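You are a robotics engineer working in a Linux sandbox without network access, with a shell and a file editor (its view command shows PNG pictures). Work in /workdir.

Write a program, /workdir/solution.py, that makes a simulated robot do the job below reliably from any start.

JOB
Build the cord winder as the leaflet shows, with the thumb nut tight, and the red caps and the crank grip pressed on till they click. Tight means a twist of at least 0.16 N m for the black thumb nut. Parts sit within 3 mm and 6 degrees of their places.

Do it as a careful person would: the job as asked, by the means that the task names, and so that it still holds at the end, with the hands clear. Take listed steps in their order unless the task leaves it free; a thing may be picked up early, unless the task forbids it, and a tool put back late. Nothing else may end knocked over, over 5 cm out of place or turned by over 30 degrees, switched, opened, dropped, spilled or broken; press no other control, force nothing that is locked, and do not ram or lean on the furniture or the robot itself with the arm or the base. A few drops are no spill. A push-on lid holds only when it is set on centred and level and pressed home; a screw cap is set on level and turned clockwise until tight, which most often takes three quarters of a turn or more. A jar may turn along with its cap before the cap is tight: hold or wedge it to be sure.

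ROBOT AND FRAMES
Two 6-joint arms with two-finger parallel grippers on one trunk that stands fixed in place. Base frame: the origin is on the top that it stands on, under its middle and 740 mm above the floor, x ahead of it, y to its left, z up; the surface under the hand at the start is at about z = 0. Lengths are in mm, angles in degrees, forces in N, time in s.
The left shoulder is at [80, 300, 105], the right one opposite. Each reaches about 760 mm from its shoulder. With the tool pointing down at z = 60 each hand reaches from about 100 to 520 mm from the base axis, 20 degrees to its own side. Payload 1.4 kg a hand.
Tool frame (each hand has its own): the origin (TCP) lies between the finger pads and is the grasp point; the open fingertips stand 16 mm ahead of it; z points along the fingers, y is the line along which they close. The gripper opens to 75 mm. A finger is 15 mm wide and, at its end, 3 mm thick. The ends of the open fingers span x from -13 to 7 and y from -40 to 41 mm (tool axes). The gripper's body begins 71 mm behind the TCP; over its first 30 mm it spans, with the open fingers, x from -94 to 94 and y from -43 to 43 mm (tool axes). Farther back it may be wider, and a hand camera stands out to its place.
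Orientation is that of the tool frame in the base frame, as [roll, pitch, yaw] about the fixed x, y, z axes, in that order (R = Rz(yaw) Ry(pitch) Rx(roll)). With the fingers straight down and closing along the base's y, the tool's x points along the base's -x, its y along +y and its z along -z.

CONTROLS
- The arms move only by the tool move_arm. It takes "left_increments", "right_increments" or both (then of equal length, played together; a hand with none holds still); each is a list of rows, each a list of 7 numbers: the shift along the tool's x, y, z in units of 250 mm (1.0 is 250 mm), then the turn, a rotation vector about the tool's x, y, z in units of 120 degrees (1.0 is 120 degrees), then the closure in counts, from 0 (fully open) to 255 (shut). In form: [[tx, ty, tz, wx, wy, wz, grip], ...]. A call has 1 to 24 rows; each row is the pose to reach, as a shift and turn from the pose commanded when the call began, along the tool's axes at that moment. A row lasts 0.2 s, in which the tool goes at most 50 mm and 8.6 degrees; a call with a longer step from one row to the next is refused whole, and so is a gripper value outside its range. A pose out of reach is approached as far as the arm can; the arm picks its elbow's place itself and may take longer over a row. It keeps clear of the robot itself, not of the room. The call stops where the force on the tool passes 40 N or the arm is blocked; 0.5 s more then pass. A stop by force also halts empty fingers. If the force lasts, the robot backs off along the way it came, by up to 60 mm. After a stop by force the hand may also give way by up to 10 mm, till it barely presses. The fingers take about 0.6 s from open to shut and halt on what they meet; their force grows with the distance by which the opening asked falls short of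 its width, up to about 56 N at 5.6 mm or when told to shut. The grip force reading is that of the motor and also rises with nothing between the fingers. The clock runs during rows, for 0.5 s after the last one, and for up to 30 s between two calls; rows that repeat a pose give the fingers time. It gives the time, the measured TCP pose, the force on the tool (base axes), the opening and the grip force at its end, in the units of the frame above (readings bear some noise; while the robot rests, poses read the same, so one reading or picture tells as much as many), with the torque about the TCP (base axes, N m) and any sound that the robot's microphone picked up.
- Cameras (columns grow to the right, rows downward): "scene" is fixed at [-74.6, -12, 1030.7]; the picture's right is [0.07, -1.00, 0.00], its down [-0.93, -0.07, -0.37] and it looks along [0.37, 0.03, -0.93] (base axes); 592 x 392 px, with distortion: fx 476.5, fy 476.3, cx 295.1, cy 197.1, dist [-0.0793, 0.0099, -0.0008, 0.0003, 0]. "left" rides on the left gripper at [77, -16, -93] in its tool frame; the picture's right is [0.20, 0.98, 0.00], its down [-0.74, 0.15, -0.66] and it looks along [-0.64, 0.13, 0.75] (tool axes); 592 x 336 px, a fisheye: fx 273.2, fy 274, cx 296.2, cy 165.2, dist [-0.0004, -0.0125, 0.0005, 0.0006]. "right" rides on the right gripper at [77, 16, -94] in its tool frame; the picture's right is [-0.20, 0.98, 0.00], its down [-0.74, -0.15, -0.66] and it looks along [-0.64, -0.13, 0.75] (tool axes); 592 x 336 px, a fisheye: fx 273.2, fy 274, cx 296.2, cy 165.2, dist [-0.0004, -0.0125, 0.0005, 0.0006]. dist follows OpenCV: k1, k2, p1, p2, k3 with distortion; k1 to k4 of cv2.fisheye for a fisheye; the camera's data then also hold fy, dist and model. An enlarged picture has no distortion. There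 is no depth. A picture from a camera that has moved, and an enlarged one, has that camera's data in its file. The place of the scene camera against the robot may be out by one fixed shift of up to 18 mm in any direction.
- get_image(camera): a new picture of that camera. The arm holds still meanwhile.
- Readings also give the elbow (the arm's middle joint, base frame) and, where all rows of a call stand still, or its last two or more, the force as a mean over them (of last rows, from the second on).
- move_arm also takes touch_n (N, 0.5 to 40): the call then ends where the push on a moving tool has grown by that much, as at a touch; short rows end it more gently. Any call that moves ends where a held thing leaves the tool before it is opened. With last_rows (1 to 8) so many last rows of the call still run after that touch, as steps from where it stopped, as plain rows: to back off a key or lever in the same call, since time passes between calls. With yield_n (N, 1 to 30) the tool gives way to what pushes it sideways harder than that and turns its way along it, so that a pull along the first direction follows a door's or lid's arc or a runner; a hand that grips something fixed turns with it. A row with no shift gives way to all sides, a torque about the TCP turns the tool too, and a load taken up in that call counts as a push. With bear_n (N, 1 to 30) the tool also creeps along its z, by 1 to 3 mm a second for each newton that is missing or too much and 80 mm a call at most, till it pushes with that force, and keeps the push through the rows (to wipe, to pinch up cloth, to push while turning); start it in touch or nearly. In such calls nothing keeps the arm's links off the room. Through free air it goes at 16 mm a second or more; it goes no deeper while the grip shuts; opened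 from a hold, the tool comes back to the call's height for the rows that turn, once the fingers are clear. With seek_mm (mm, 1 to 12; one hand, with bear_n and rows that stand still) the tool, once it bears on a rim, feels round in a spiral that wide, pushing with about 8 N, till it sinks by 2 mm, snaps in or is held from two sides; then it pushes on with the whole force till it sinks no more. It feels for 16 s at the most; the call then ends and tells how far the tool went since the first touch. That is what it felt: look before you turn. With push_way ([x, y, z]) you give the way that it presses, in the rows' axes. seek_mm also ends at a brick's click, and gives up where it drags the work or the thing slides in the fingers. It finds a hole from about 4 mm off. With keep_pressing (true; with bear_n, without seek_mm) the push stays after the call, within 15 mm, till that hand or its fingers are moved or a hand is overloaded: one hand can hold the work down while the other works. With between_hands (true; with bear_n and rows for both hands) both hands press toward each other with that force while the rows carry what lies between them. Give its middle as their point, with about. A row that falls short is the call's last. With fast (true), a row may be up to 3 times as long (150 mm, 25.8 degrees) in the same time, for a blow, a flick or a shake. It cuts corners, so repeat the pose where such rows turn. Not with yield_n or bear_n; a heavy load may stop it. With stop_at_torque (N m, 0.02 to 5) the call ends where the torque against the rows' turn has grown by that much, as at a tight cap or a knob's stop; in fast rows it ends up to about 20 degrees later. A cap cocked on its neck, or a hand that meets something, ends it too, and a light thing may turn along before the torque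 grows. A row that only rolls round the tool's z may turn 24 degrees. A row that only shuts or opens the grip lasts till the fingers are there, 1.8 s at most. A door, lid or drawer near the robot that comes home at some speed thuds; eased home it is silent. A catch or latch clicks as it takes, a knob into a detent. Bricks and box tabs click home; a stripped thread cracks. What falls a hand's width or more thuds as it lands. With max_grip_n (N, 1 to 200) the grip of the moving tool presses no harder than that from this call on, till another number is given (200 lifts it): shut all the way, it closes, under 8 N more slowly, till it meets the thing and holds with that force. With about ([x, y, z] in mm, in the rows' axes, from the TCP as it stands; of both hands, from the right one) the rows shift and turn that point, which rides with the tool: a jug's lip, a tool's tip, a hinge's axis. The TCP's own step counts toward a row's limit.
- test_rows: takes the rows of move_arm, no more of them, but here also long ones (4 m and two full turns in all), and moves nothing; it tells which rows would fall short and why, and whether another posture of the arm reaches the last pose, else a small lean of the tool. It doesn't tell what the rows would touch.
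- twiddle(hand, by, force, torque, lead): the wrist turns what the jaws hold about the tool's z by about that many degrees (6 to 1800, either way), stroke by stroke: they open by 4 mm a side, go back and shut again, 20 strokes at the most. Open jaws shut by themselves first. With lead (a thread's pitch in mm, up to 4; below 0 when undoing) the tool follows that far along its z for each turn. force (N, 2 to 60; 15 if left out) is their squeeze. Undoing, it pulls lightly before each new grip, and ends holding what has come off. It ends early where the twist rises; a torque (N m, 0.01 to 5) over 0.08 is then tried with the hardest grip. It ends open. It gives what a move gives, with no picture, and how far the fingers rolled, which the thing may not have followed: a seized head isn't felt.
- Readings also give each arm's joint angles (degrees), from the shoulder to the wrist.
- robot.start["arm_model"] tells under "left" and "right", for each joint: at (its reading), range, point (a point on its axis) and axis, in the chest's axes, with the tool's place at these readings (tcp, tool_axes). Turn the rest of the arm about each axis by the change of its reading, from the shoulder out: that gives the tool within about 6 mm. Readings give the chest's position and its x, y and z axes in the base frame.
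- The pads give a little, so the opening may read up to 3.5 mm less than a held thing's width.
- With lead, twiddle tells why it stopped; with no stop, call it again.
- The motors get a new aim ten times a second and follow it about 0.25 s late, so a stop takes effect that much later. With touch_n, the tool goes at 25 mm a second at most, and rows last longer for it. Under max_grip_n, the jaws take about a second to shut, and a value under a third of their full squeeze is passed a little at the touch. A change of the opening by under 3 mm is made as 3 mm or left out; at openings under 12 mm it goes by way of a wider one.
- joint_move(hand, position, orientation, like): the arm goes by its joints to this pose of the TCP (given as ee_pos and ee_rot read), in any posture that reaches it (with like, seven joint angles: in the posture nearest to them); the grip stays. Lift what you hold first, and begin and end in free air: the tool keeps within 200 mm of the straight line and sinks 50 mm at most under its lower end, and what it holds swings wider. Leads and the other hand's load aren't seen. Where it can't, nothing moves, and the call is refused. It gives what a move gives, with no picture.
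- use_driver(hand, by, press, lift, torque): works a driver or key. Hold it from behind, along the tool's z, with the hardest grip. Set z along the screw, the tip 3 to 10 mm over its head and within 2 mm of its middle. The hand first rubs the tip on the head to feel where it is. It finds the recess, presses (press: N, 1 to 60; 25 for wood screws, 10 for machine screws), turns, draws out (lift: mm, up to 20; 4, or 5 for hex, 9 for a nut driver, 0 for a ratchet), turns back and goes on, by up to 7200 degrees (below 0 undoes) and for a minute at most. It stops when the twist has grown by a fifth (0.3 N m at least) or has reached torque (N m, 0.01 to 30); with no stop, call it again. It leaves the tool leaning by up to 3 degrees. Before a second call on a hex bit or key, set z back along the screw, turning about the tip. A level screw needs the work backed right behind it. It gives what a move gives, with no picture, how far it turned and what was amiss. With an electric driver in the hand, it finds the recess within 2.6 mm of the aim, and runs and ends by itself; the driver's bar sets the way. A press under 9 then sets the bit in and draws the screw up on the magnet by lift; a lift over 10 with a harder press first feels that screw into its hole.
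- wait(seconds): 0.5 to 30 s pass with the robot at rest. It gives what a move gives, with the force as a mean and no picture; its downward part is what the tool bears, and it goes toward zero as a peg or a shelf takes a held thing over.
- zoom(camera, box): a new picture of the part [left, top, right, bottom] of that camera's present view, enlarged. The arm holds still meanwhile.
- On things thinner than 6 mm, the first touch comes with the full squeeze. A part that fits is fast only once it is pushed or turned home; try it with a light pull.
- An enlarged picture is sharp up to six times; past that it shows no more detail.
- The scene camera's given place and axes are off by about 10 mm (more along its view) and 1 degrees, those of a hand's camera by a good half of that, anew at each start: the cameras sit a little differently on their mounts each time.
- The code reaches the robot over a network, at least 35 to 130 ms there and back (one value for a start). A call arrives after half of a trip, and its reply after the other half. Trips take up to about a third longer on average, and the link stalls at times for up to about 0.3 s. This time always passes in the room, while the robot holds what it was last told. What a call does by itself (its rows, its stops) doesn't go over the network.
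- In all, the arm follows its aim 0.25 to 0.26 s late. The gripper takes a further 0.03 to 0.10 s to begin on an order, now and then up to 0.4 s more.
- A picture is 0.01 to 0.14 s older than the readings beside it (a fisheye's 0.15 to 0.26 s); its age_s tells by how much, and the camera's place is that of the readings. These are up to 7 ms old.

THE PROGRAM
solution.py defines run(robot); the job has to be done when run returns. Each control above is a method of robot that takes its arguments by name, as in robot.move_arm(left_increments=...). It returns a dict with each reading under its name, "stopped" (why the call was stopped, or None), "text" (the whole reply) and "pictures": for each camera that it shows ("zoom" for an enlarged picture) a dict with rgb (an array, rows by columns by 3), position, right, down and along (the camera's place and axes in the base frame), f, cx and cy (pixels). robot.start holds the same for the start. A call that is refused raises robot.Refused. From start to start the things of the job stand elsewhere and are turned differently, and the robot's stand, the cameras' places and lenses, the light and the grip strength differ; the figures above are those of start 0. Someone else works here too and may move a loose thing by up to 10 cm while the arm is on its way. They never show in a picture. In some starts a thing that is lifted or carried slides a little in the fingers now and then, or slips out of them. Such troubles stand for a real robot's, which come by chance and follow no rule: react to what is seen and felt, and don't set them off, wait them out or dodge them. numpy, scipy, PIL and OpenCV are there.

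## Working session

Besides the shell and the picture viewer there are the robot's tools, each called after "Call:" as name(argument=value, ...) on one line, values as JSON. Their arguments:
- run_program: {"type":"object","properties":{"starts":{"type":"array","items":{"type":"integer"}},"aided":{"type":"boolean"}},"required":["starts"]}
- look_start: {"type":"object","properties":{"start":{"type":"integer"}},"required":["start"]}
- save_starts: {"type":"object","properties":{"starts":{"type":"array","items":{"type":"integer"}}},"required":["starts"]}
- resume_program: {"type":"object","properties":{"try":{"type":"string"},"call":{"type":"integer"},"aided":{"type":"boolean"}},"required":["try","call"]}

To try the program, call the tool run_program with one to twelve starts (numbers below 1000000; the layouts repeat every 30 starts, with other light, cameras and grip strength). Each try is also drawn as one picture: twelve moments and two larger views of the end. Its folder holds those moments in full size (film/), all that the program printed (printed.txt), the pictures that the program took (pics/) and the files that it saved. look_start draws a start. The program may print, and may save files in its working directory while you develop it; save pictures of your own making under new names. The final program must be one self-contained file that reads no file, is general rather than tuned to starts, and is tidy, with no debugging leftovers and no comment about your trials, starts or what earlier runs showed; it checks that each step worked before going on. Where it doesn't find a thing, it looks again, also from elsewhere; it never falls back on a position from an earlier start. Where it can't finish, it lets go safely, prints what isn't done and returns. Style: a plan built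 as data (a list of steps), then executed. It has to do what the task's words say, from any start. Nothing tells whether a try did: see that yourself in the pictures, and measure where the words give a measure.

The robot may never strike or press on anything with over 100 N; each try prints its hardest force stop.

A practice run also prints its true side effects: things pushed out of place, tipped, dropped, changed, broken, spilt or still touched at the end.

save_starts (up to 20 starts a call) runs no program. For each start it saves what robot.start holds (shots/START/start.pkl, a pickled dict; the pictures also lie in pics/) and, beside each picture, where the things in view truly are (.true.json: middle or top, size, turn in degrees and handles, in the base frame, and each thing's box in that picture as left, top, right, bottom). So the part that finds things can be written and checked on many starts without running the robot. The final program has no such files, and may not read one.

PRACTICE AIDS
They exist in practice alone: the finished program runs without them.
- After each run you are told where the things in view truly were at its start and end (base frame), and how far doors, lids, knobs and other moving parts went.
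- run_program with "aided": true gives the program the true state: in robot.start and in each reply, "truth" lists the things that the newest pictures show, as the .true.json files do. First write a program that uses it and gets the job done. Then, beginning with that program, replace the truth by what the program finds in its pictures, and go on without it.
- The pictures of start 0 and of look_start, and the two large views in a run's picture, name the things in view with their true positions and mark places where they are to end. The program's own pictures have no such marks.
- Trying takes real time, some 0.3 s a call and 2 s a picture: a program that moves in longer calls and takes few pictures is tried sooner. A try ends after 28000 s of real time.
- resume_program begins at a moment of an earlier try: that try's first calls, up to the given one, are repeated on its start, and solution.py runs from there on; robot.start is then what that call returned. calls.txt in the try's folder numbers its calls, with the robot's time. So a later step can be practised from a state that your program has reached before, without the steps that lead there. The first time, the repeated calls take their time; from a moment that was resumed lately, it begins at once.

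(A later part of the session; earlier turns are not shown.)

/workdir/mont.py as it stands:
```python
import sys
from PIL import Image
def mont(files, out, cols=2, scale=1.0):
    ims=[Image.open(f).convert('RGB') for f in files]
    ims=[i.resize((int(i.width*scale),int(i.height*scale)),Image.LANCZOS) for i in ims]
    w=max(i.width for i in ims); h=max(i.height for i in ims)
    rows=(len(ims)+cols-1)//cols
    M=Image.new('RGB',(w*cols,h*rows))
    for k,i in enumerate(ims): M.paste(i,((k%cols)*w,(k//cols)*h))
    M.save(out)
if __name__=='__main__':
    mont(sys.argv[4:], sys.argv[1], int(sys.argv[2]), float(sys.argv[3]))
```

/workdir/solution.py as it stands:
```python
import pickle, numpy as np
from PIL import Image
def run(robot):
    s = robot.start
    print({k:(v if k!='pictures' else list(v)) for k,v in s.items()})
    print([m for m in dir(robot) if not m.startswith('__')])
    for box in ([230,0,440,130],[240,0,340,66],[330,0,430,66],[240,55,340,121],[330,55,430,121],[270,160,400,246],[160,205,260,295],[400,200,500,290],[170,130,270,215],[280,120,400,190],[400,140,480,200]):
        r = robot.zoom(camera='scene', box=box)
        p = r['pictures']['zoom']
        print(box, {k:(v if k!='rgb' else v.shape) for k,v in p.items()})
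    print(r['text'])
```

View /workdir/tmp/a.png

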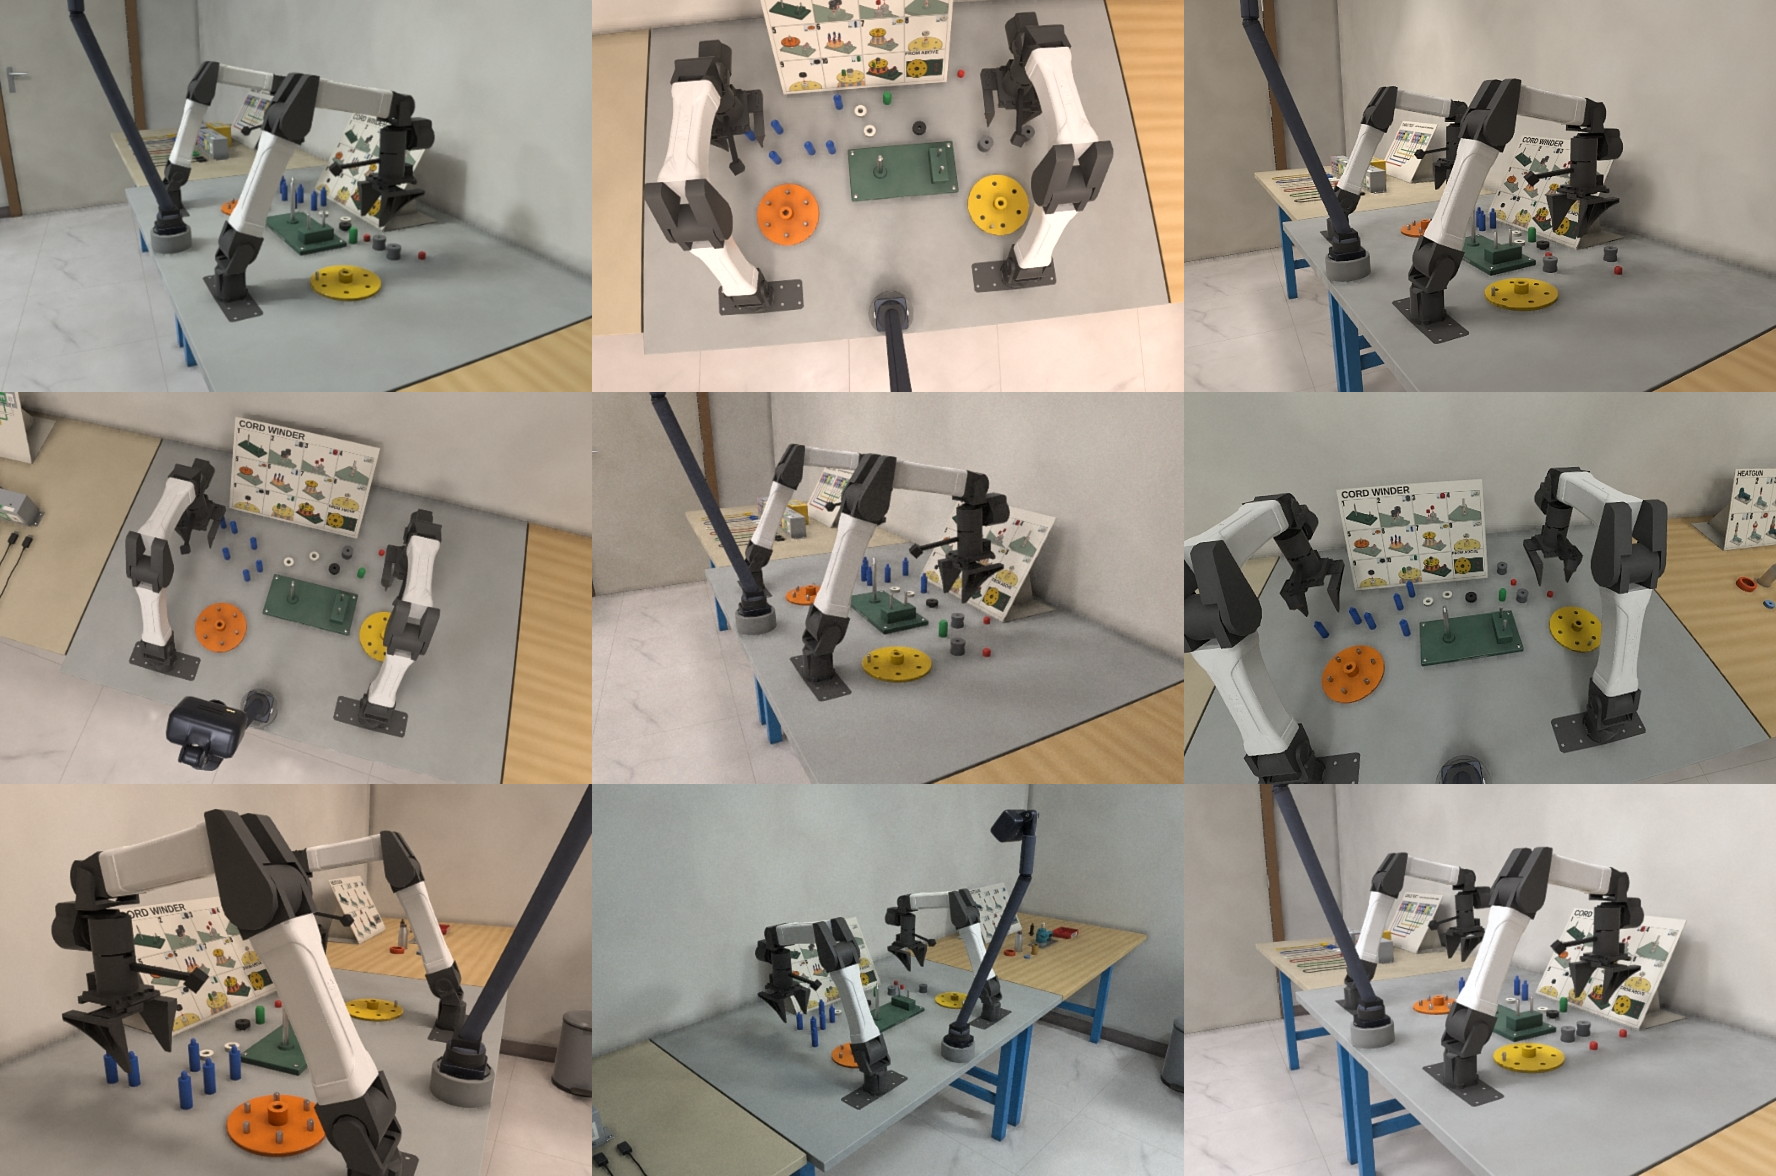

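```bash
cd /workdir; cat > explib.py <<'EOF'
import pickle, time, numpy as np
from scipy.spatial.transform import Rotation as Rot
def R_of(rpy): return Rot.from_euler('xyz', rpy, degrees=True).as_matrix()
def down(yaw=0.0): return Rot.from_euler('z', yaw, degrees=True).as_matrix() @ np.diag([-1.,1,-1])
LOG=[]
class Arm:
    def __init__(s, robot, name):
        s.robot, s.name = robot, name
        s.last = robot.start
        s.p, s.R = s.read(); s.grip=0
    def read(s):
        return np.array(s.last[s.name+'_ee_pos']), R_of(s.last[s.name+'_ee_rot'])
    def rows(s, p, R, grip=None, step=40, hold=1, astep=8):
        grip = s.grip if grip is None else grip
        d = s.R.T@(np.array(p)-s.p); w = Rot.from_matrix(s.R.T@R).as_rotvec(degrees=True)
        n = max(1,int(np.ceil(max(np.linalg.norm(d)/step, np.linalg.norm(w)/astep))))
        rows=[[*(d*k/n/250), *(w*k/n/120), grip] for k in range(1,n+1)]
        rows+= [rows[-1]]*hold
        s.grip=grip
        return [[float(v) for v in r] for r in rows]
    def go(s, p, R=None, grip=None, step=40, hold=1, **kw):
        R = s.R if R is None else R
        t=time.time()
        r = s.robot.move_arm(**{s.name+'_increments': s.rows(p,R,grip,step,hold)}, **kw)
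        s.p, s.R = np.array(p,float), R
        s.last=r
        q,Q=s.read()
        print(s.name,'cmd',np.round(p,1),'err',np.round(q-s.p,1),'rot',np.round(Rot.from_matrix(Q@R.T).as_rotvec(degrees=True),1),'F',r[s.name+'_force'],'w',r[s.name+'_width'],r['stopped'],list(r.get('pictures',{})),'t',r['t'],'%.2fs'%(time.time()-t))
        return r
    def pic(s, box=None, cam=None, tag=''):
        t=time.time()
        cam = cam or s.name
        r = s.robot.get_image(camera=cam) if box is None else s.robot.zoom(camera=cam, box=box)
        p = list(r['pictures'].values())[0]
        LOG.append(dict(tag=tag, cam=cam, box=box, pic=p, read={k:v for k,v in s.last.items() if k not in('pictures',)}, keys=list(r)))
        print('pic',cam,box,p['rgb'].shape,'%.2fs'%(time.time()-t))
        return p
def save(): pickle.dump(LOG,open('log.pkl','wb'))
EOF
cat explib.py > solution.py; cat >> solution.py <<'EOF'
def run(robot):
    L,R=Arm(robot,'left'),Arm(robot,'right')
    r=L.go([380,280,200],down(0)); print(r['text'])
    R.go([380,-280,200],down(0))
    L.pic(); R.pic()
    R.go([330,-30,220],down(0)); R.pic(); print(LOG[-1]['keys'])
    R.pic([150,20,450,220]); R.pic([0,0,592,336]); R.pic([250,100,350,160])
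    R.go([330,-30,220],down(0),grip=255,hold=5); R.pic(); R.pic([250,100,350,160])
    R.go([330,-30,220],down(0),grip=128,hold=5); R.pic()
    R.go([330,-30,220],down(0),grip=0,hold=5)
    for d in ([1,0,0],[2,0,0],[4,0,0],[6,0,0],[8,0,0],[6,0,0],[4,0,0],[2,0,0],[0,0,0],[0,2,0],[0,4,0],[0,6,0],[0,8,0],[0,6,0],[0,4,0],[0,2,0],[0,0,0],[0,0,-4],[0,0,-8],[0,0,-4],[0,0,0]):
        R.go(np.array([330,-30,220])+d)
    R.go([330,-30,220],down(45)); R.pic()
    R.go([330,-30,220],down(90)); R.pic()
    R.go([380,-280,200],down(0))
    L.go([330,30,220],down(0)); L.pic()
    L.go([330,30,220],down(-60)); L.pic()
    save()
EOF
```

```text
(no output)
```

Call:
run_program(starts=[0])

```text
start 0: the program ran to its end; ended at 40 s after 45 calls; force stops 0; side effects: none; picture: runs/003_start0/film.png
truly, at the start (base frame, mm): orange disc middle [220.0, 218.0, 16.0], turned -95.0 degrees; yellow disc middle [274.0, -310.0, 14.0], turned -92.0 degrees; white ring middle [504.0, 40.0, 5.0], turned -77.0 degrees; white ring middle [461.0, -28.0, 5.0], turned -55.0 degrees; blue peg middle [336.0, 276.0, 31.0], turned -78.0 degrees; blue peg middle [398.0, 213.0, 31.0], turned -121.0 degrees; blue peg middle [463.0, 133.0, 31.0], turned -80.0 degrees; blue peg middle [529.0, 298.0, 31.0], turned -121.0 degrees; blue peg middle [468.0, 241.0, 31.0], turned -53.0 degrees; blue peg middle [410.0, 148.0, 31.0], turned -58.0 degrees; grey roller middle [446.0, -265.0, 15.0], turned -83.0 degrees; grey roller middle [469.0, -324.0, 15.0], turned -93.0 degrees; black thumb nut middle [450.0, -116.0, 9.0], turned -111.0 degrees; green crank grip middle [506.0, -93.0, 20.0], turned -108.0 degrees; red cap middle [415.0, -338.0, 8.0], turned -60.0 degrees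; red cap middle [530.0, -189.0, 8.0], turned -108.0 degrees
truly, at the end (base frame, mm): orange disc middle [220.0, 218.0, 16.0], turned -95.0 degrees; yellow disc middle [274.0, -310.0, 14.0], turned -92.0 degrees; white ring middle [504.0, 40.0, 5.0], turned -77.0 degrees; white ring middle [461.0, -28.0, 5.0], turned -55.0 degrees; blue peg middle [336.0, 276.0, 31.0], turned -78.0 degrees; blue peg middle [398.0, 213.0, 31.0], turned -121.0 degrees; blue peg middle [463.0, 133.0, 31.0], turned -80.0 degrees; blue peg middle [529.0, 298.0, 31.0], turned -121.0 degrees; blue peg middle [468.0, 241.0, 31.0], turned -53.0 degrees; blue peg middle [410.0, 148.0, 31.0], turned -58.0 degrees; grey roller middle [446.0, -265.0, 15.0], turned -83.0 degrees; grey roller middle [469.0, -324.0, 15.0], turned -93.0 degrees; black thumb nut middle [450.0, -116.0, 9.0], turned -111.0 degrees; green crank grip middle [506.0, -93.0, 20.0], turned -108.0 degrees; red cap middle [415.0, -338.0, 8.0], turned -60.0 degrees; red cap middle [530.0, -189.0, 8.0], turned -108.0 degrees
0.40s
right cmd [334 -30 220] err [  47.9 -198.4  -65.2] rot [ 0.4  0.5 -0. ] F [2.1, 2.2, 1.2] w 75.0 None [] t 16.4 0.40s
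right cmd [332 -30 220] err [  47.7 -198.8  -66.6] rot [ 0.3  0.8 -0. ] F [3.4, 0.6, 2.4] w 75.0 None [] t 17.3 0.54s
right cmd [330 -30 220] err [  47.2 -199.2  -65.4] rot [ 0.3  0.8 -0. ] F [4.3, 0.6, 1.0] w 75.0 None [] t 18.3 0.41s
right cmd [330 -28 220] err [  46.8 -199.9  -65.7] rot [0.3 0.9 0.1] F [3.9, 0.3, 1.0] w 75.0 None [] t 19.2 0.41s
right cmd [330 -26 220] err [  46.4 -201.   -65.6] rot [ 0.3  0.9 -0. ] F [3.1, 0.1, 1.2] w 75.0 None [] t 20.2 0.40s
right cmd [330 -24 220] err [  46.  -200.7  -65.6] rot [0.3 0.9 0.1] F [2.4, 0.1, 0.2] w 75.0 None [] t 21.1 0.41s
right cmd [330 -22 220] err [  45.5 -200.2  -65.6] rot [0.3 0.9 0.1] F [2.8, 0.7, 0.9] w 75.0 None [] t 22.1 0.41s
right cmd [330 -24 220] err [  45.6 -198.9  -65.5] rot [ 0.3  0.9 -0. ] F [1.4, 0.6, -0.3] w 75.0 None [] t 23.0 0.55s
right cmd [330 -26 220] err [  45.9 -197.8  -65.4] rot [ 0.3  0.9 -0. ] F [1.4, 0.1, 0.2] w 75.0 None [] t 24.0 0.41s
right cmd [330 -28 220] err [  46.2 -197.7  -65.6] rot [ 0.3  0.9 -0. ] F [2.4, 1.2, 0.3] w 75.0 None [] t 24.9 0.42s
right cmd [330 -30 220] err [  46.8 -198.   -65.6] rot [ 0.3  0.9 -0.1] F [2.2, 1.3, 0.9] w 75.0 None [] t 25.9 0.40s
right cmd [330 -30 216] err [  46.  -197.7  -66. ] rot [ 0.3  1.  -0.1] F [2.4, 0.4, 1.3] w 75.0 None [] t 26.8 0.40s
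right cmd [330 -30 212] err [  46.8 -197.9  -66. ] rot [ 0.3  0.9 -0.1] F [3.7, 1.7, 2.0] w 75.0 None [] t 27.8 0.40s
right cmd [330 -30 216] err [  45.4 -198.1  -68.6] rot [ 0.3  1.2 -0.1] F [-0.1, 1.1, -0.8] w 75.0 None [] t 28.7 0.53s
right cmd [330 -30 220] err [  46.8 -197.9  -65.9] rot [ 0.4  0.6 -0.1] F [-0.7, 1.0, -0.4] w 75.0 None [] t 29.6 0.40s
right cmd [330 -30 220] err [  47.7 -200.1  -66.3] rot [ 0.2  1.1 -0.3] F [3.6, 0.2, 2.5] w 75.0 None [] t 31.6 0.84s
pic right None (336, 592, 3) 0.56s
right cmd [330 -30 220] err [  48.2 -199.5  -65.3] rot [ 0.2  1.2 -0.5] F [3.4, 0.6, 2.6] w 75.0 None [] t 33.6 0.79s
pic right None (336, 592, 3) 0.76s
right cmd [ 380 -280  200] err [  33.1 -134.1  -59.4] rot [-0.  -0.3 23.1] F [-1.5, -0.1, -0.6] w 75.0 None [] t 36.2 1.11s
left cmd [330  30 220] err [ 46.5 173.8 -62.8] rot [-0.8 -0.8 -0.2] F [4.5, -0.8, 1.4] w 75.0 None [] t 37.3 0.53s
pic left None (336, 592, 3) 0.51s
left cmd [330  30 220] err [ 44.4 172.6 -60.9] rot [-0.4 -0.3  0.8] F [3.5, -0.9, 1.9] w 75.0 None [] t 39.7 1.03s
pic left None (336, 592, 3) 0.71s
```

```bash
cd /workdir; cat runs/002_start0/printed.txt; ls runs/002_start0 runs/002_start0/pics
```

```text
cat: runs/002_start0/printed.txt: No such file or directory
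ls: cannot access 'runs/002_start0': No such file or directory
ls: cannot access 'runs/002_start0/pics': No such file or directory
```

```bash
cd /workdir; ls runs; head -50 runs/003_start0/printed.txt; ls runs/003_start0 runs/003_start0/pics; head -20 runs/003_start0/calls.txt
```

```text
001_start0
003_start0
left cmd [380 280 200] err [ 12.2   8.4 -49.5] rot [-0.4  0.  -0.1] F [5.2, 0.5, 0.1] w 75.0 None [] t 0.9 0.47s
t: 0.9
left_ee_pos: [392.2, 288.4, 150.5]
left_ee_rot: [-179.6, 0.0, 179.9]
left_force: [5.2, 0.5, 0.1]
left_torque: [-0.01, -0.15, -0.05]
left_width: 75.0
left_grip_force: 0.1
left_joint angles: [1.6, 24.2, 0.0, 69.3, 86.5, 89.6, 1.5]
left_elbow: [188.0, 296.1, 346.0]
left hand out of reach, approached as far as the arm can: row 2 (row 2: joint 4 at its end (1 is at the shoulder); short by 15.0 mm and 0.0 degrees)
right_ee_pos: [396.6, -295.7, 120.2]
right_ee_rot: [179.6, -1.8, 179.9]
right_force: [-0.2, 0.8, 0.2]
right_torque: [-0.02, 0.01, 0.03]
right_width: 75.0
right_grip_force: 0.1
right_joint angles: [0.5, 26.3, 0.0, 73.6, 82.0, 89.6, 0.5]
right_elbow: [197.0, -299.0, 342.0]
left joints allow a turn about the tool's z of: [120.0, -120.0]
chest position: [-0.1, 0.1, 105.0]
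chest axes: [[1.0, 0.0, 0.0], [0.0, 1.0, 0.0], [0.0, 0.0, 1.0]]
right cmd [ 380 -280  200] err [  7.   -7.8 -51.8] rot [0.2 1.6 0.1] F [0.0, -0.5, -1.5] w 75.0 None [] t 1.9 0.44s
pic left None (336, 592, 3) 0.64s
pic right None (336, 592, 3) 0.47s
right cmd [330 -30 220] err [  48.8 -197.7  -68.5] rot [0.2 1.2 0.2] F [0.6, 0.5, -0.9] w 75.0 None [] t 3.0 0.46s
pic right None (336, 592, 3) 0.46s
['stopped', 'text', 'taken', 'pictures']
pic right [150, 20, 450, 220] (592, 592, 3) 0.51s
pic right [0, 0, 592, 336] (592, 592, 3) 0.55s
pic right [250, 100, 350, 160] (592, 592, 3) 0.48s
right cmd [330 -30 220] err [  48.3 -197.   -66.2] rot [ 0.4  0.8 -0. ] F [3.0, 0.5, 0.5] w 0.0 None [] t 5.3 0.95s
pic right None (336, 592, 3) 0.60s
pic right [250, 100, 350, 160] (592, 592, 3) 0.49s
right cmd [330 -30 220] err [  48.4 -197.1  -66.2] rot [ 0.4  0.8 -0. ] F [3.0, 0.9, 0.3] w 37.1 None [] t 7.3 0.75s
pic right None (336, 592, 3) 0.51s
right cmd [330 -30 220] err [  48.4 -197.1  -66.2] rot [ 0.4  0.8 -0. ] F [1.8, -0.1, 1.1] w 75.0 None [] t 9.7 0.87s
right cmd [331 -30 220] err [  47.3 -197.9  -66.1] rot [ 0.3  0.8 -0.1] F [0.7, 0.7, -0.5] w 75.0 None [] t 10.7 0.39s
right cmd [332 -30 220] err [  46.5 -198.2  -66.1] rot [ 0.3  0.8 -0.1] F [-1.2, 0.8, -3.0] w 75.0 None [] t 11.6 0.54s
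right cmd [334 -30 220] err [  46.4 -197.7  -64.6] rot [ 0.4  0.3 -0.1] F [-1.9, -1.0, -2.0] w 75.0 None [] t 12.6 0.39s
right cmd [336 -30 220] err [  46.3 -198.   -62.3] rot [ 0.5 -0.  -0. ] F [-4.1, -0.7, -1.7] w 75.0 None [] t 13.5 0.40s
right cmd [338 -30 220] err [  45.5 -198.2  -63.7] rot [ 0.5  0.1 -0. ] F [-3.6, 0.4, -1.6] w 75.0 None [] t 14.5 0.40s
right cmd [336 -30 220] err [  47.5 -198.   -63.6] rot [ 0.5  0.1 -0. ] F [1.1, -0.1, 1.1] w 75.0 None [] t 15.4 0.40s
right cmd [334 -30 220] err [  47.9 -198.4  -65.2] rot [ 0.4  0.5 -0. ] F [2.1, 2.2, 1.2] w 75.0 None [] t 16.4 0.40s
right cmd [332 -30 220] err [  47.7 -198.8  -66.6] rot [ 0.3  0.8 -0. ] F [3.4, 0.6, 2.4] w 75.0 None [] t 17.3 0.54s
right cmd [330 -30 220] err [  47.2 -199.2  -65.4] rot [ 0.3  0.8 -0. ] F [4.3, 0.6, 1.0] w 75.0 None [] t 18.3 0.41s
right cmd [330 -28 220] err [  46.8 -199.9  -65.7] rot [0.3 0.9 0.1] F [3.9, 0.3, 1.0] w 75.0 None [] t 19.2 0.41s
right cmd [330 -26 220] err [  46.4 -201.   -65.6] rot [ 0.3  0.9 -0. ] F [3.1, 0.1, 1.2] w 75.0 None [] t 20.2 0.40s
right cmd [330 -24 220] err [  46.  -200.7  -65.6] rot [0.3 0.9 0.1] F [2.4, 0.1, 0.2] w 75.0 None [] t 21.1 0.41s
right cmd [330 -22 220] err [  45.5 -200.2  -65.6] rot [0.3 0.9 0.1] F [2.8, 0.7, 0.9] w 75.0 None [] t 22.1 0.41s
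runs/003_start0:
calls.txt
film
film.png
log.pkl
pics
printed.txt
solution.py

runs/003_start0/pics:
000_left.json
000_left.png
000_right.json
000_right.png
000_scene.json
000_scene.png
003_left.json
003_left.png
004_right.json
004_right.png
006_right.json
006_right.png
007_zoom.json
007_zoom.png
008_zoom.json
008_zoom.png
009_zoom.json
009_zoom.png
012_right.json
012_right.png
013_zoom.json
013_zoom.png
015_right.json
015_right.png
043_right.json
043_right.png
046_right.json
046_right.png
049_left.json
049_left.png
052_left.json
052_left.png
1 0.9 s move_arm
2 1.9 s move_arm
3 1.9 s get_image
4 2.0 s get_image
5 3.0 s move_arm
6 3.0 s get_image
7 3.0 s zoom
8 3.1 s zoom
9 3.1 s zoom
10 5.3 s move_arm
11 5.3 s get_image
12 5.4 s zoom
13 7.3 s move_arm
14 7.4 s get_image
15 9.7 s move_arm
16 10.7 s move_arm
17 11.6 s move_arm
18 12.6 s move_arm
19 13.5 s move_arm
20 14.5 s move_arm
```

```bash
cd /workdir; P=runs/003_start0/pics; python3 mont.py tmp/a.png 3 1.0 $P/006_right.png $P/012_right.png $P/046_right.png $P/007_zoom.png $P/008_zoom.png $P/013_zoom.png; cat $P/007_zoom.json $P/008_zoom.json $P/013_zoom.json $P/012_right.json
```

```text
{"position": [304.1, -212.6, 245.8], "right": [0.1991, 0.98, 0.0006], "down": [0.7532, -0.1534, 0.6397], "along": [0.627, -0.1269, -0.7686], "f": 427.2, "cx": 286.2, "cy": 390.8, "age_s": 0.187}{"position": [304.1, -212.6, 245.8], "right": [0.199, 0.98, 0.0006], "down": [0.7532, -0.1534, 0.6397], "along": [0.627, -0.1269, -0.7686], "f": 138.0, "cx": 295.8, "cy": 295.8, "age_s": 0.203}{"position": [303.0, -212.2, 247.8], "right": [0.2027, 0.9792, 0.0038], "down": [0.7478, -0.1573, 0.645], "along": [0.6321, -0.128, -0.7642], "f": 1569.4, "cx": 272.7, "cy": 503.5, "age_s": 0.186}{"position": [303.0, -212.2, 247.8], "right": [0.2027, 0.9792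, 0.0038], "down": [0.7478, -0.1573, 0.645], "along": [0.6321, -0.128, -0.7642], "f": 273.2, "cx": 296.2, "cy": 165.2, "fy": 274.0, "dist": [-0.0004, -0.0125, 0.0005, 0.0006], "model": "fisheye", "age_s": 0.203}
```

View /workdir/tmp/a.png

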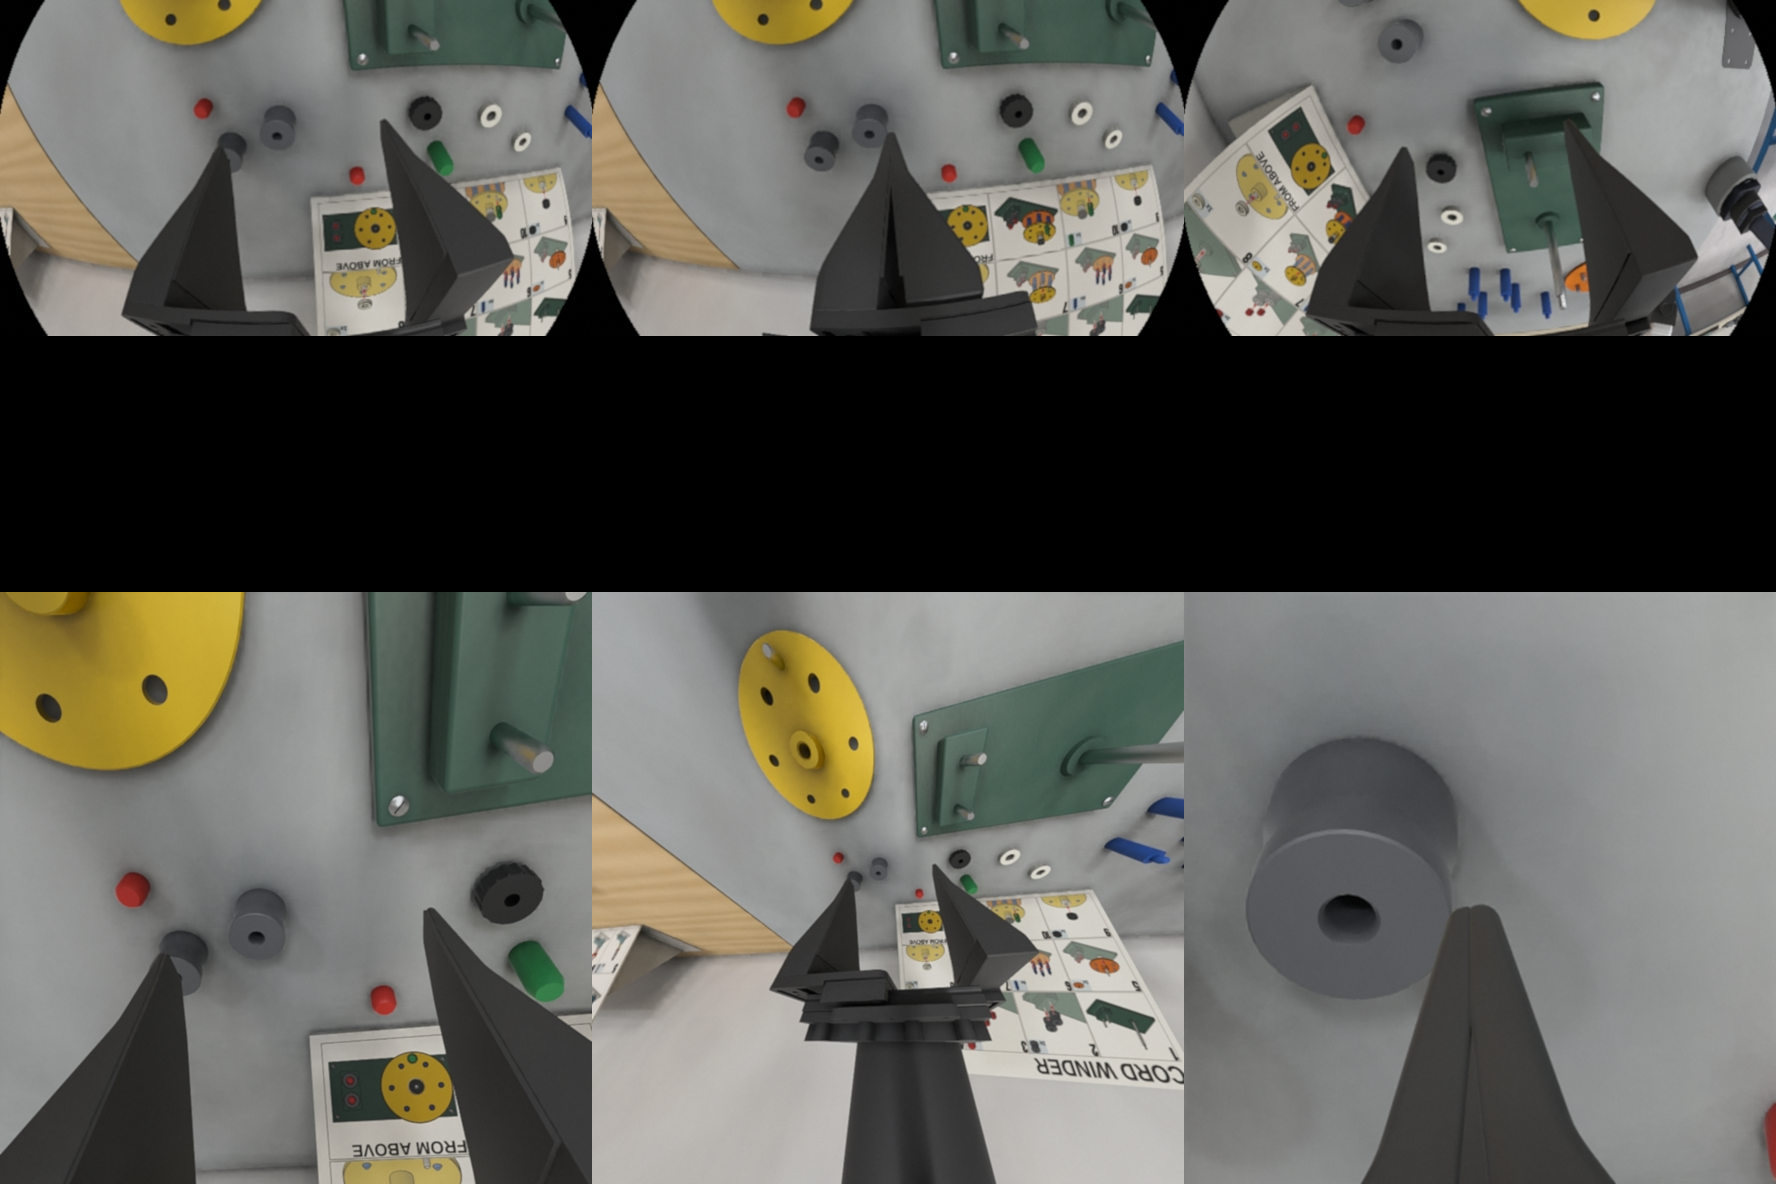

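```bash
cd /workdir; cat > kin0.py <<'EOF'
import pickle, numpy as np
from scipy.spatial.transform import Rotation as Rot
np.set_printoptions(precision=3, suppress=True, linewidth=150)
def poe(m,q):
    R=np.eye(3); p=np.zeros(3); pts=[]
    for a,pt,d in zip(m['axis'],m['point'],np.array(q)-m['at']):
        a=np.array(a,float)
        pts.append((R@pt+p,R@a))
        if not a.any(): continue
        r=Rot.from_rotvec(a/np.linalg.norm(a)*d,degrees=True).as_matrix()
        p=p+R@(pt-r@pt); R=R@r
    return R@m['tcp']+p+[0,0,105], R@np.array(m['tool_axes']).T, pts
if __name__=='__main__':
    for s in (0,1,2):
        st=pickle.load(open(f'shots/{s}/start.pkl','rb'))
        for h in ('left','right'):
            m=st['arm_model'][h]
            p,R,pts=poe(m,[0,0,0,90,90,90,0])
            print(s,h,m['at'],p,R.ravel()); 
            if s<2:
                for a in pts: print('   ',a[0]+[0,0,105],a[1])
            c=st['pictures'][h]; Rt=Rot.from_euler('xyz',st[h+'_ee_rot'],degrees=True).as_matrix()
            print('  cam', Rt.T@(c['position']-np.array(st[h+'_ee_pos'])), (Rt.T@np.array([c['right'],c['down'],c['along']]).T).T.ravel(), c['f'],c['fy'],c['cx'],c['cy'],c['dist'])
    st=pickle.load(open(f'shots/0/start.pkl','rb'))
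    for e in pickle.load(open('runs/003_start0/log.pkl','rb')):
        h=e['cam']; r=e['read']
        p,R,_=poe(st['arm_model'][h],r[h+'_joint angles'])
        Rt=Rot.from_euler('xyz',r[h+'_ee_rot'],degrees=True).as_matrix()
        print(h,r[h+'_joint angles'],p-r[h+'_ee_pos'],Rot.from_matrix(R@Rt.T).as_rotvec(degrees=True), Rt.T@(e['pic']['position']-np.array(r[h+'_ee_pos'])))
EOF
python3 kin0.py
```

```text
0 left [0.5, 25.37, 0.0, 76.11, 79.22, 89.63, 0.53] [280.984 300.017 188.746] [-1.  0. -0.  0.  1.  0.  0.  0. -1.]
    [ 60.  300.   64.1] [ 0.  0. -1.]
    [ 80.001 299.975 105.   ] [-0.  1.  0.]
    [ 80.001 299.975 105.   ] [0. 0. 0.]
    [ 79.967 299.947 369.05 ] [-0.  1.  0.]
    [324.944 299.945 429.007] [-0.  1. -0.]
    [364.453 299.982 354.984] [ 1.  0. -0.]
    [324.981 300.062 319.699] [ 0. -0.  1.]
  cam [ 78.345 -16.651 -93.136] [ 0.203  0.979 -0.001 -0.739  0.153 -0.657 -0.643  0.135  0.754] 273.2 274.0 296.2 165.2 [-0.    -0.013  0.001  0.001]
0 right [0.43, 26.28, 0.0, 73.59, 81.97, 89.6, 0.52] [ 280.931 -299.987  188.717] [-1.  0.  0.  0.  1.  0. -0.  0. -1.]
    [  60.  -300.    64.1] [0. 0. 1.]
    [  80.001 -299.95   105.   ] [0. 1. 0.]
    [  80.001 -299.95   105.   ] [0. 0. 0.]
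    [  79.976 -299.927  369.085] [ 0.  1. -0.]
    [ 324.928 -299.915  429.06 ] [ 0.  1. -0.]
    [ 364.427 -299.994  354.99 ] [-1.  0. -0.]
    [ 324.941 -299.935  319.703] [ 0.  0. -1.]
  cam [ 76.284  15.721 -92.842] [-0.203  0.979 -0.    -0.739 -0.153 -0.656 -0.643 -0.133  0.755] 273.2 274.0 296.2 165.2 [-0.    -0.013  0.001  0.001]
1 left [0.4, 25.39, 0.0, 74.41, 80.7, 89.64, 0.48] [280.964 299.992 188.774] [-1.  0. -0.  0.  1.  0.  0.  0. -1.]
    [ 60.  300.   64.1] [ 0.  0. -1.]
    [ 80.001 299.94  105.   ] [0. 1. 0.]
    [ 80.001 299.94  105.   ] [0. 0. 0.]
    [ 80.006 299.943 369.002] [0. 1. 0.]
    [324.962 300.001 429.072] [ 0.  1. -0.]
    [364.511 299.972 355.015] [ 1. -0. -0.]
    [325.017 300.016 319.768] [ 0. -0.  1.]
  cam [ 78.245 -16.516 -93.208] [ 0.203  0.979  0.    -0.738  0.153 -0.657 -0.643  0.133  0.754] 273.2 274.0 296.2 165.2 [-0.    -0.013  0.001  0.001]
1 right [0.46, 26.26, 0.0, 73.34, 82.31, 89.59, -0.27] [ 281.002 -299.981  188.741] [-1. -0.  0. -0.  1.  0. -0. -0. -1.]
    [  60.  -300.    64.1] [0. 0. 1.]
    [  80.001 -299.961  105.   ] [0. 1. 0.]
    [  80.001 -299.961  105.   ] [0. 0. 0.]
    [  79.979 -299.995  369.04 ] [0. 1. 0.]
    [ 325.011 -300.015  429.044] [0. 1. 0.]
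    [ 364.498 -300.012  355.119] [-1.  0. -0.]
    [ 324.955 -300.038  319.781] [ 0.  0. -1.]
  cam [ 76.741  15.648 -92.7  ] [-0.202  0.979  0.    -0.738 -0.152 -0.657 -0.643 -0.133  0.754] 273.2 274.0 296.2 165.2 [-0.    -0.013  0.001  0.001]
2 left [0.45, 25.34, 0.0, 76.09, 79.76, 89.59, 0.48] [280.972 300.003 188.771] [-1. -0.  0.  0.  1.  0. -0.  0. -1.]
  cam [ 78.273 -16.452 -93.269] [ 0.203  0.979 -0.    -0.738  0.152 -0.658 -0.644  0.134  0.753] 273.2 274.0 296.2 165.2 [-0.    -0.013  0.001  0.001]
2 right [0.5, 26.21, 0.0, 73.67, 81.81, 89.46, -0.31] [ 281.007 -299.98   188.755] [-1. -0. -0. -0.  1. -0. -0. -0. -1.]
  cam [ 76.683  15.44  -92.435] [-0.204  0.979 -0.002 -0.738 -0.154 -0.657 -0.644 -0.133  0.753] 273.2 274.0 296.2 165.2 [-0.    -0.013  0.001  0.001]
left [1.6, 24.2, 0.0, 69.3, 86.5, 89.6, 1.5] [ 0.054  0.038 -0.   ] [ 0.003  0.018 -0.001] [ 78.372 -16.788 -93.185]
right [1.8, 24.4, 0.0, 69.9, 87.3, 89.8, 1.7] [-0.062 -0.026 -0.268] [-0.045  0.001 -0.   ] [ 76.789  15.553 -92.538]
right [11.1, 23.8, 0.0, 69.9, 87.5, 89.5, 10.9] [-0.171  0.187 -0.126] [ 0.066  0.07  -0.005] [ 76.605  15.684 -92.662]
right [11.1, 23.8, 0.0, 69.9, 87.5, 89.5, 10.9] [-0.171  0.187 -0.126] [ 0.066  0.07  -0.005] [ 76.605  15.684 -92.662]
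right [11.1, 23.8, 0.0, 69.9, 87.5, 89.5, 10.9] [-0.171  0.187 -0.126] [ 0.066  0.07  -0.005] [ 76.605  15.684 -92.662]
right [11.1, 23.8, 0.0, 69.9, 87.5, 89.5, 10.9] [-0.171  0.187 -0.126] [ 0.066  0.07  -0.005] [ 76.605  15.684 -92.662]
right [11.2, 23.3, 0.0, 69.9, 87.5, 89.5, 11.1] [-0.207  0.115  0.249] [-0.041 -0.02   0.099] [ 76.605  15.448 -92.834]
right [11.2, 23.3, 0.0, 69.9, 87.5, 89.5, 11.1] [-0.207  0.115  0.249] [-0.041 -0.02   0.099] [ 76.605  15.448 -92.834]
right [11.1, 23.3, 0.0, 69.9, 87.5, 89.5, 11.1] [-0.18  -0.34   0.249] [-0.041 -0.02  -0.001] [ 76.705  15.548 -92.832]
right [15.9, 22.0, 0.0, 71.7, 87.2, 89.5, -28.8] [0.196 0.135 0.319] [ 0.02  -0.061 -0.001] [ 76.574  15.633 -92.969]
right [19.5, 16.1, 0.0, 79.3, 85.7, 89.5, -70.0] [-0.304 -0.212  0.325] [-0.102  0.002 -0.007] [ 76.401  16.083 -93.051]
left [14.7, 22.7, 0.0, 69.8, 86.6, 89.4, 14.4] [-0.085  0.117 -0.154] [-0.     0.084 -0.1  ] [ 78.352 -16.479 -93.082]
left [21.7, 20.7, 0.0, 72.1, 86.7, 89.7, -37.5] [0.053 0.185 0.14 ] [-0.08  -0.006 -0.003] [ 78.616 -16.288 -93.118]
```

```bash
cd /workdir; df -h . /tmp; du -sh runs/*; cat > kin.py <<'EOF'
import numpy as np
from scipy.spatial.transform import Rotation as Rot
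R0=np.diag([-1.,1,-1])
def rx(a): return Rot.from_euler('x',a,degrees=True).as_matrix()
def ry(a): return Rot.from_euler('y',a,degrees=True).as_matrix()
def rz(a): return Rot.from_euler('z',a,degrees=True).as_matrix()
SIDE={'left':1,'right':-1}
def fk(hand,q):
    s=SIDE[hand]
    A=rz(-s*q[0]); p=np.array([60,300*s,105.])+A@[20,0,0]
    A=A@ry(q[1]); p=p+A@[0,0,264]
    A=A@ry(q[2]-90); p=p+A@[245,0,60]
    A=A@ry(q[3]-90); p=p+A@[0,0,-74]
    A=A@rx(s*(q[4]-90))@rz(s*q[5])@R0
    return p+A@[44,0,166.25],A
def ik(hand,p,R):
    s=SIDE[hand]
    W=np.array(p)-R@[44,0,166.25]-[60,300*s,105.]
    a1=np.degrees(np.arctan2(W[1],W[0]))
    ph,a5,a6=Rot.from_matrix(rz(-a1)@R@R0).as_euler('YXZ',degrees=True)
    J=rz(-a1)@W+ry(ph)@[0,0,74]-[20,0,0]
    d=np.hypot(J[0],J[2]); l1=264; l2=np.hypot(245,60)
    c=(l1*l1+d*d-l2*l2)/(2*l1*d)
    if abs(c)>1: return np.full(6,np.nan)
    q2=np.degrees(np.arctan2(J[0],J[2])-np.arccos(c))
    F=J-ry(q2)@[0,0,264]
    q23=np.degrees(np.arctan2(F[0],F[2])+np.arctan2(60,245))
    return np.array([-s*a1,q2,q23-q2,ph+180-q23,90+s*a5,s*a6])
def ori(az,tilt,side=0): return rz(az)@ry(-tilt)@rx(side)@R0
EOF
python3 - <<'EOF'
from kin import *
np.set_printoptions(precision=1,suppress=True,linewidth=150)
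print(fk('left',[21.7,20.7,72.1,86.7,89.7,-37.5]), ik('left',*fk('left',[21.7,20.7,72.1,86.7,89.7,-37.5])))
print(fk('right',[19.5,16.1,79.3,85.7,89.5,-70]), ik('right',*fk('right',[19.5,16.1,79.3,85.7,89.5,-70])))
for h,P in (('left',(340,45)),('right',(340,45)),('right',(340,-90)),('left',(550,200)),('right',(575,-250)),('right',(506,-30)),('left',(500,-30)),('left',(220,200))):
    az=np.degrees(np.arctan2(P[1]-300*SIDE[h],P[0]-60))
    for z in (10,60,130,160):
        print(h,P,z,'az %.0f'%az,'q4 at tilt 0,10,20,30:',np.array([ik(h,[*P,z],ori(az,t))[3] for t in (0,10,20,30)]),' roll90:',np.array([ik(h,[*P,z],ori(az+r,0))[3] for r in (60,90,110)]))
EOF
```

```text
Filesystem      Size  Used Avail Use% Mounted on
/dev/vda        252G  1.4G   80G   2% /
/dev/vda        252G  1.4G   80G   2% /
8.5M	runs/001_start0
18M	runs/003_start0
(array([374.5, 202.7, 159.2]), array([[-0.5,  0.9,  0. ],
       [ 0.9,  0.5, -0. ],
       [-0. ,  0. , -1. ]])) [ 21.7  20.7  72.1  86.7  89.7 -37.5]
(array([ 377.9, -229.8,  155.1]), array([[-0., -1., -0.],
       [-1.,  0.,  0.],
       [-0.,  0., -1.]])) [ 19.5  16.1  79.3  85.7  89.5 -70. ]
left (340, 45) 10 az -42 q4 at tilt 0,10,20,30: [61.2 46.7 32.1 17.1]  roll90: [58.4 56.  54.4]
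left (340, 45) 60 az -42 q4 at tilt 0,10,20,30: [71.5 57.1 42.9 28.6]  roll90: [68.7 66.3 64.9]
left (340, 45) 130 az -42 q4 at tilt 0,10,20,30: [88.2 72.9 58.5 44.5]  roll90: [84.7 82.  80.5]
left (340, 45) 160 az -42 q4 at tilt 0,10,20,30: [97.4 80.5 65.6 51.3]  roll90: [92.8 89.5 87.8]
right (340, 45) 10 az 51 q4 at tilt 0,10,20,30: [74.8 55.8 38.7 21.9]  roll90: [69.4 65.1 62.5]
right (340, 45) 60 az 51 q4 at tilt 0,10,20,30: [88.  66.3 48.9 32.4]  roll90: [80.5 75.5 72.8]
right (340, 45) 130 az 51 q4 at tilt 0,10,20,30: [ nan 85.7 65.  47.8]  roll90: [ nan 94.4 90.1]
right (340, 45) 160 az 51 q4 at tilt 0,10,20,30: [ nan  nan 73.1 54.9]  roll90: [  nan   nan 100.4]
right (340, -90) 10 az 37 q4 at tilt 0,10,20,30: [57.4 43.9 30.2 16. ]  roll90: [55.2 53.2 51.9]
right (340, -90) 60 az 37 q4 at tilt 0,10,20,30: [67.7 54.6 41.5 28. ]  roll90: [65.6 63.8 62.8]
right (340, -90) 130 az 37 q4 at tilt 0,10,20,30: [83.5 70.3 57.2 44.2]  roll90: [81.3 79.4 78.4]
right (340, -90) 160 az 37 q4 at tilt 0,10,20,30: [91.3 77.4 64.2 51. ]  roll90: [88.6 86.6 85.4]
left (550, 200) 10 az -12 q4 at tilt 0,10,20,30: [ nan 70.8 47.7 28.6]  roll90: [ nan 79.9 74.3]
left (550, 200) 60 az -12 q4 at tilt 0,10,20,30: [ nan  nan 58.4 38.6]  roll90: [ nan  nan 87.2]
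left (550, 200) 130 az -12 q4 at tilt 0,10,20,30: [ nan  nan 81.3 54.6]  roll90: [nan nan nan]
left (550, 200) 160 az -12 q4 at tilt 0,10,20,30: [ nan  nan  nan 62.9]  roll90: [nan nan nan]
right (575, -250) 10 az 6 q4 at tilt 0,10,20,30: [ nan  nan 51.6 31.2]  roll90: [ nan  nan 80.9]
right (575, -250) 60 az 6 q4 at tilt 0,10,20,30: [ nan  nan 63.3 41.3]  roll90: [nan nan nan]
right (575, -250) 130 az 6 q4 at tilt 0,10,20,30: [ nan  nan  nan 58.1]  roll90: [nan nan nan]
right (575, -250) 160 az 6 q4 at tilt 0,10,20,30: [ nan  nan  nan 67.8]  roll90: [nan nan nan]
right (506, -30) 10 az 31 q4 at tilt 0,10,20,30: [ nan  nan 52.7 31.9]  roll90: [ nan  nan 83.1]
right (506, -30) 60 az 31 q4 at tilt 0,10,20,30: [ nan  nan 64.7 42. ]  roll90: [nan nan nan]
right (506, -30) 130 az 31 q4 at tilt 0,10,20,30: [ nan  nan  nan 59.1]  roll90: [nan nan nan]
right (506, -30) 160 az 31 q4 at tilt 0,10,20,30: [ nan  nan  nan 69.4]  roll90: [nan nan nan]
left (500, -30) 10 az -37 q4 at tilt 0,10,20,30: [ nan  nan 64.  37.4]  roll90: [nan nan nan]
left (500, -30) 60 az -37 q4 at tilt 0,10,20,30: [ nan  nan  nan 48.1]  roll90: [nan nan nan]
left (500, -30) 130 az -37 q4 at tilt 0,10,20,30: [ nan  nan  nan 72.8]  roll90: [nan nan nan]
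left (500, -30) 160 az -37 q4 at tilt 0,10,20,30: [nan nan nan nan]  roll90: [nan nan nan]
left (220, 200) 10 az -32 q4 at tilt 0,10,20,30: [48.2 40.8 33.8 27.6]  roll90: [48.6 49.4 50.5]
left (220, 200) 60 az -32 q4 at tilt 0,10,20,30: [60.8 54.  47.4 41.4]  roll90: [61.5 62.7 64. ]
left (220, 200) 130 az -32 q4 at tilt 0,10,20,30: [77.2 70.3 63.5 56.8]  roll90: [78.  79.2 80.4]
left (220, 200) 160 az -32 q4 at tilt 0,10,20,30: [84.  77.  69.8 62.7]  roll90: [84.7 85.9 86.9]
```

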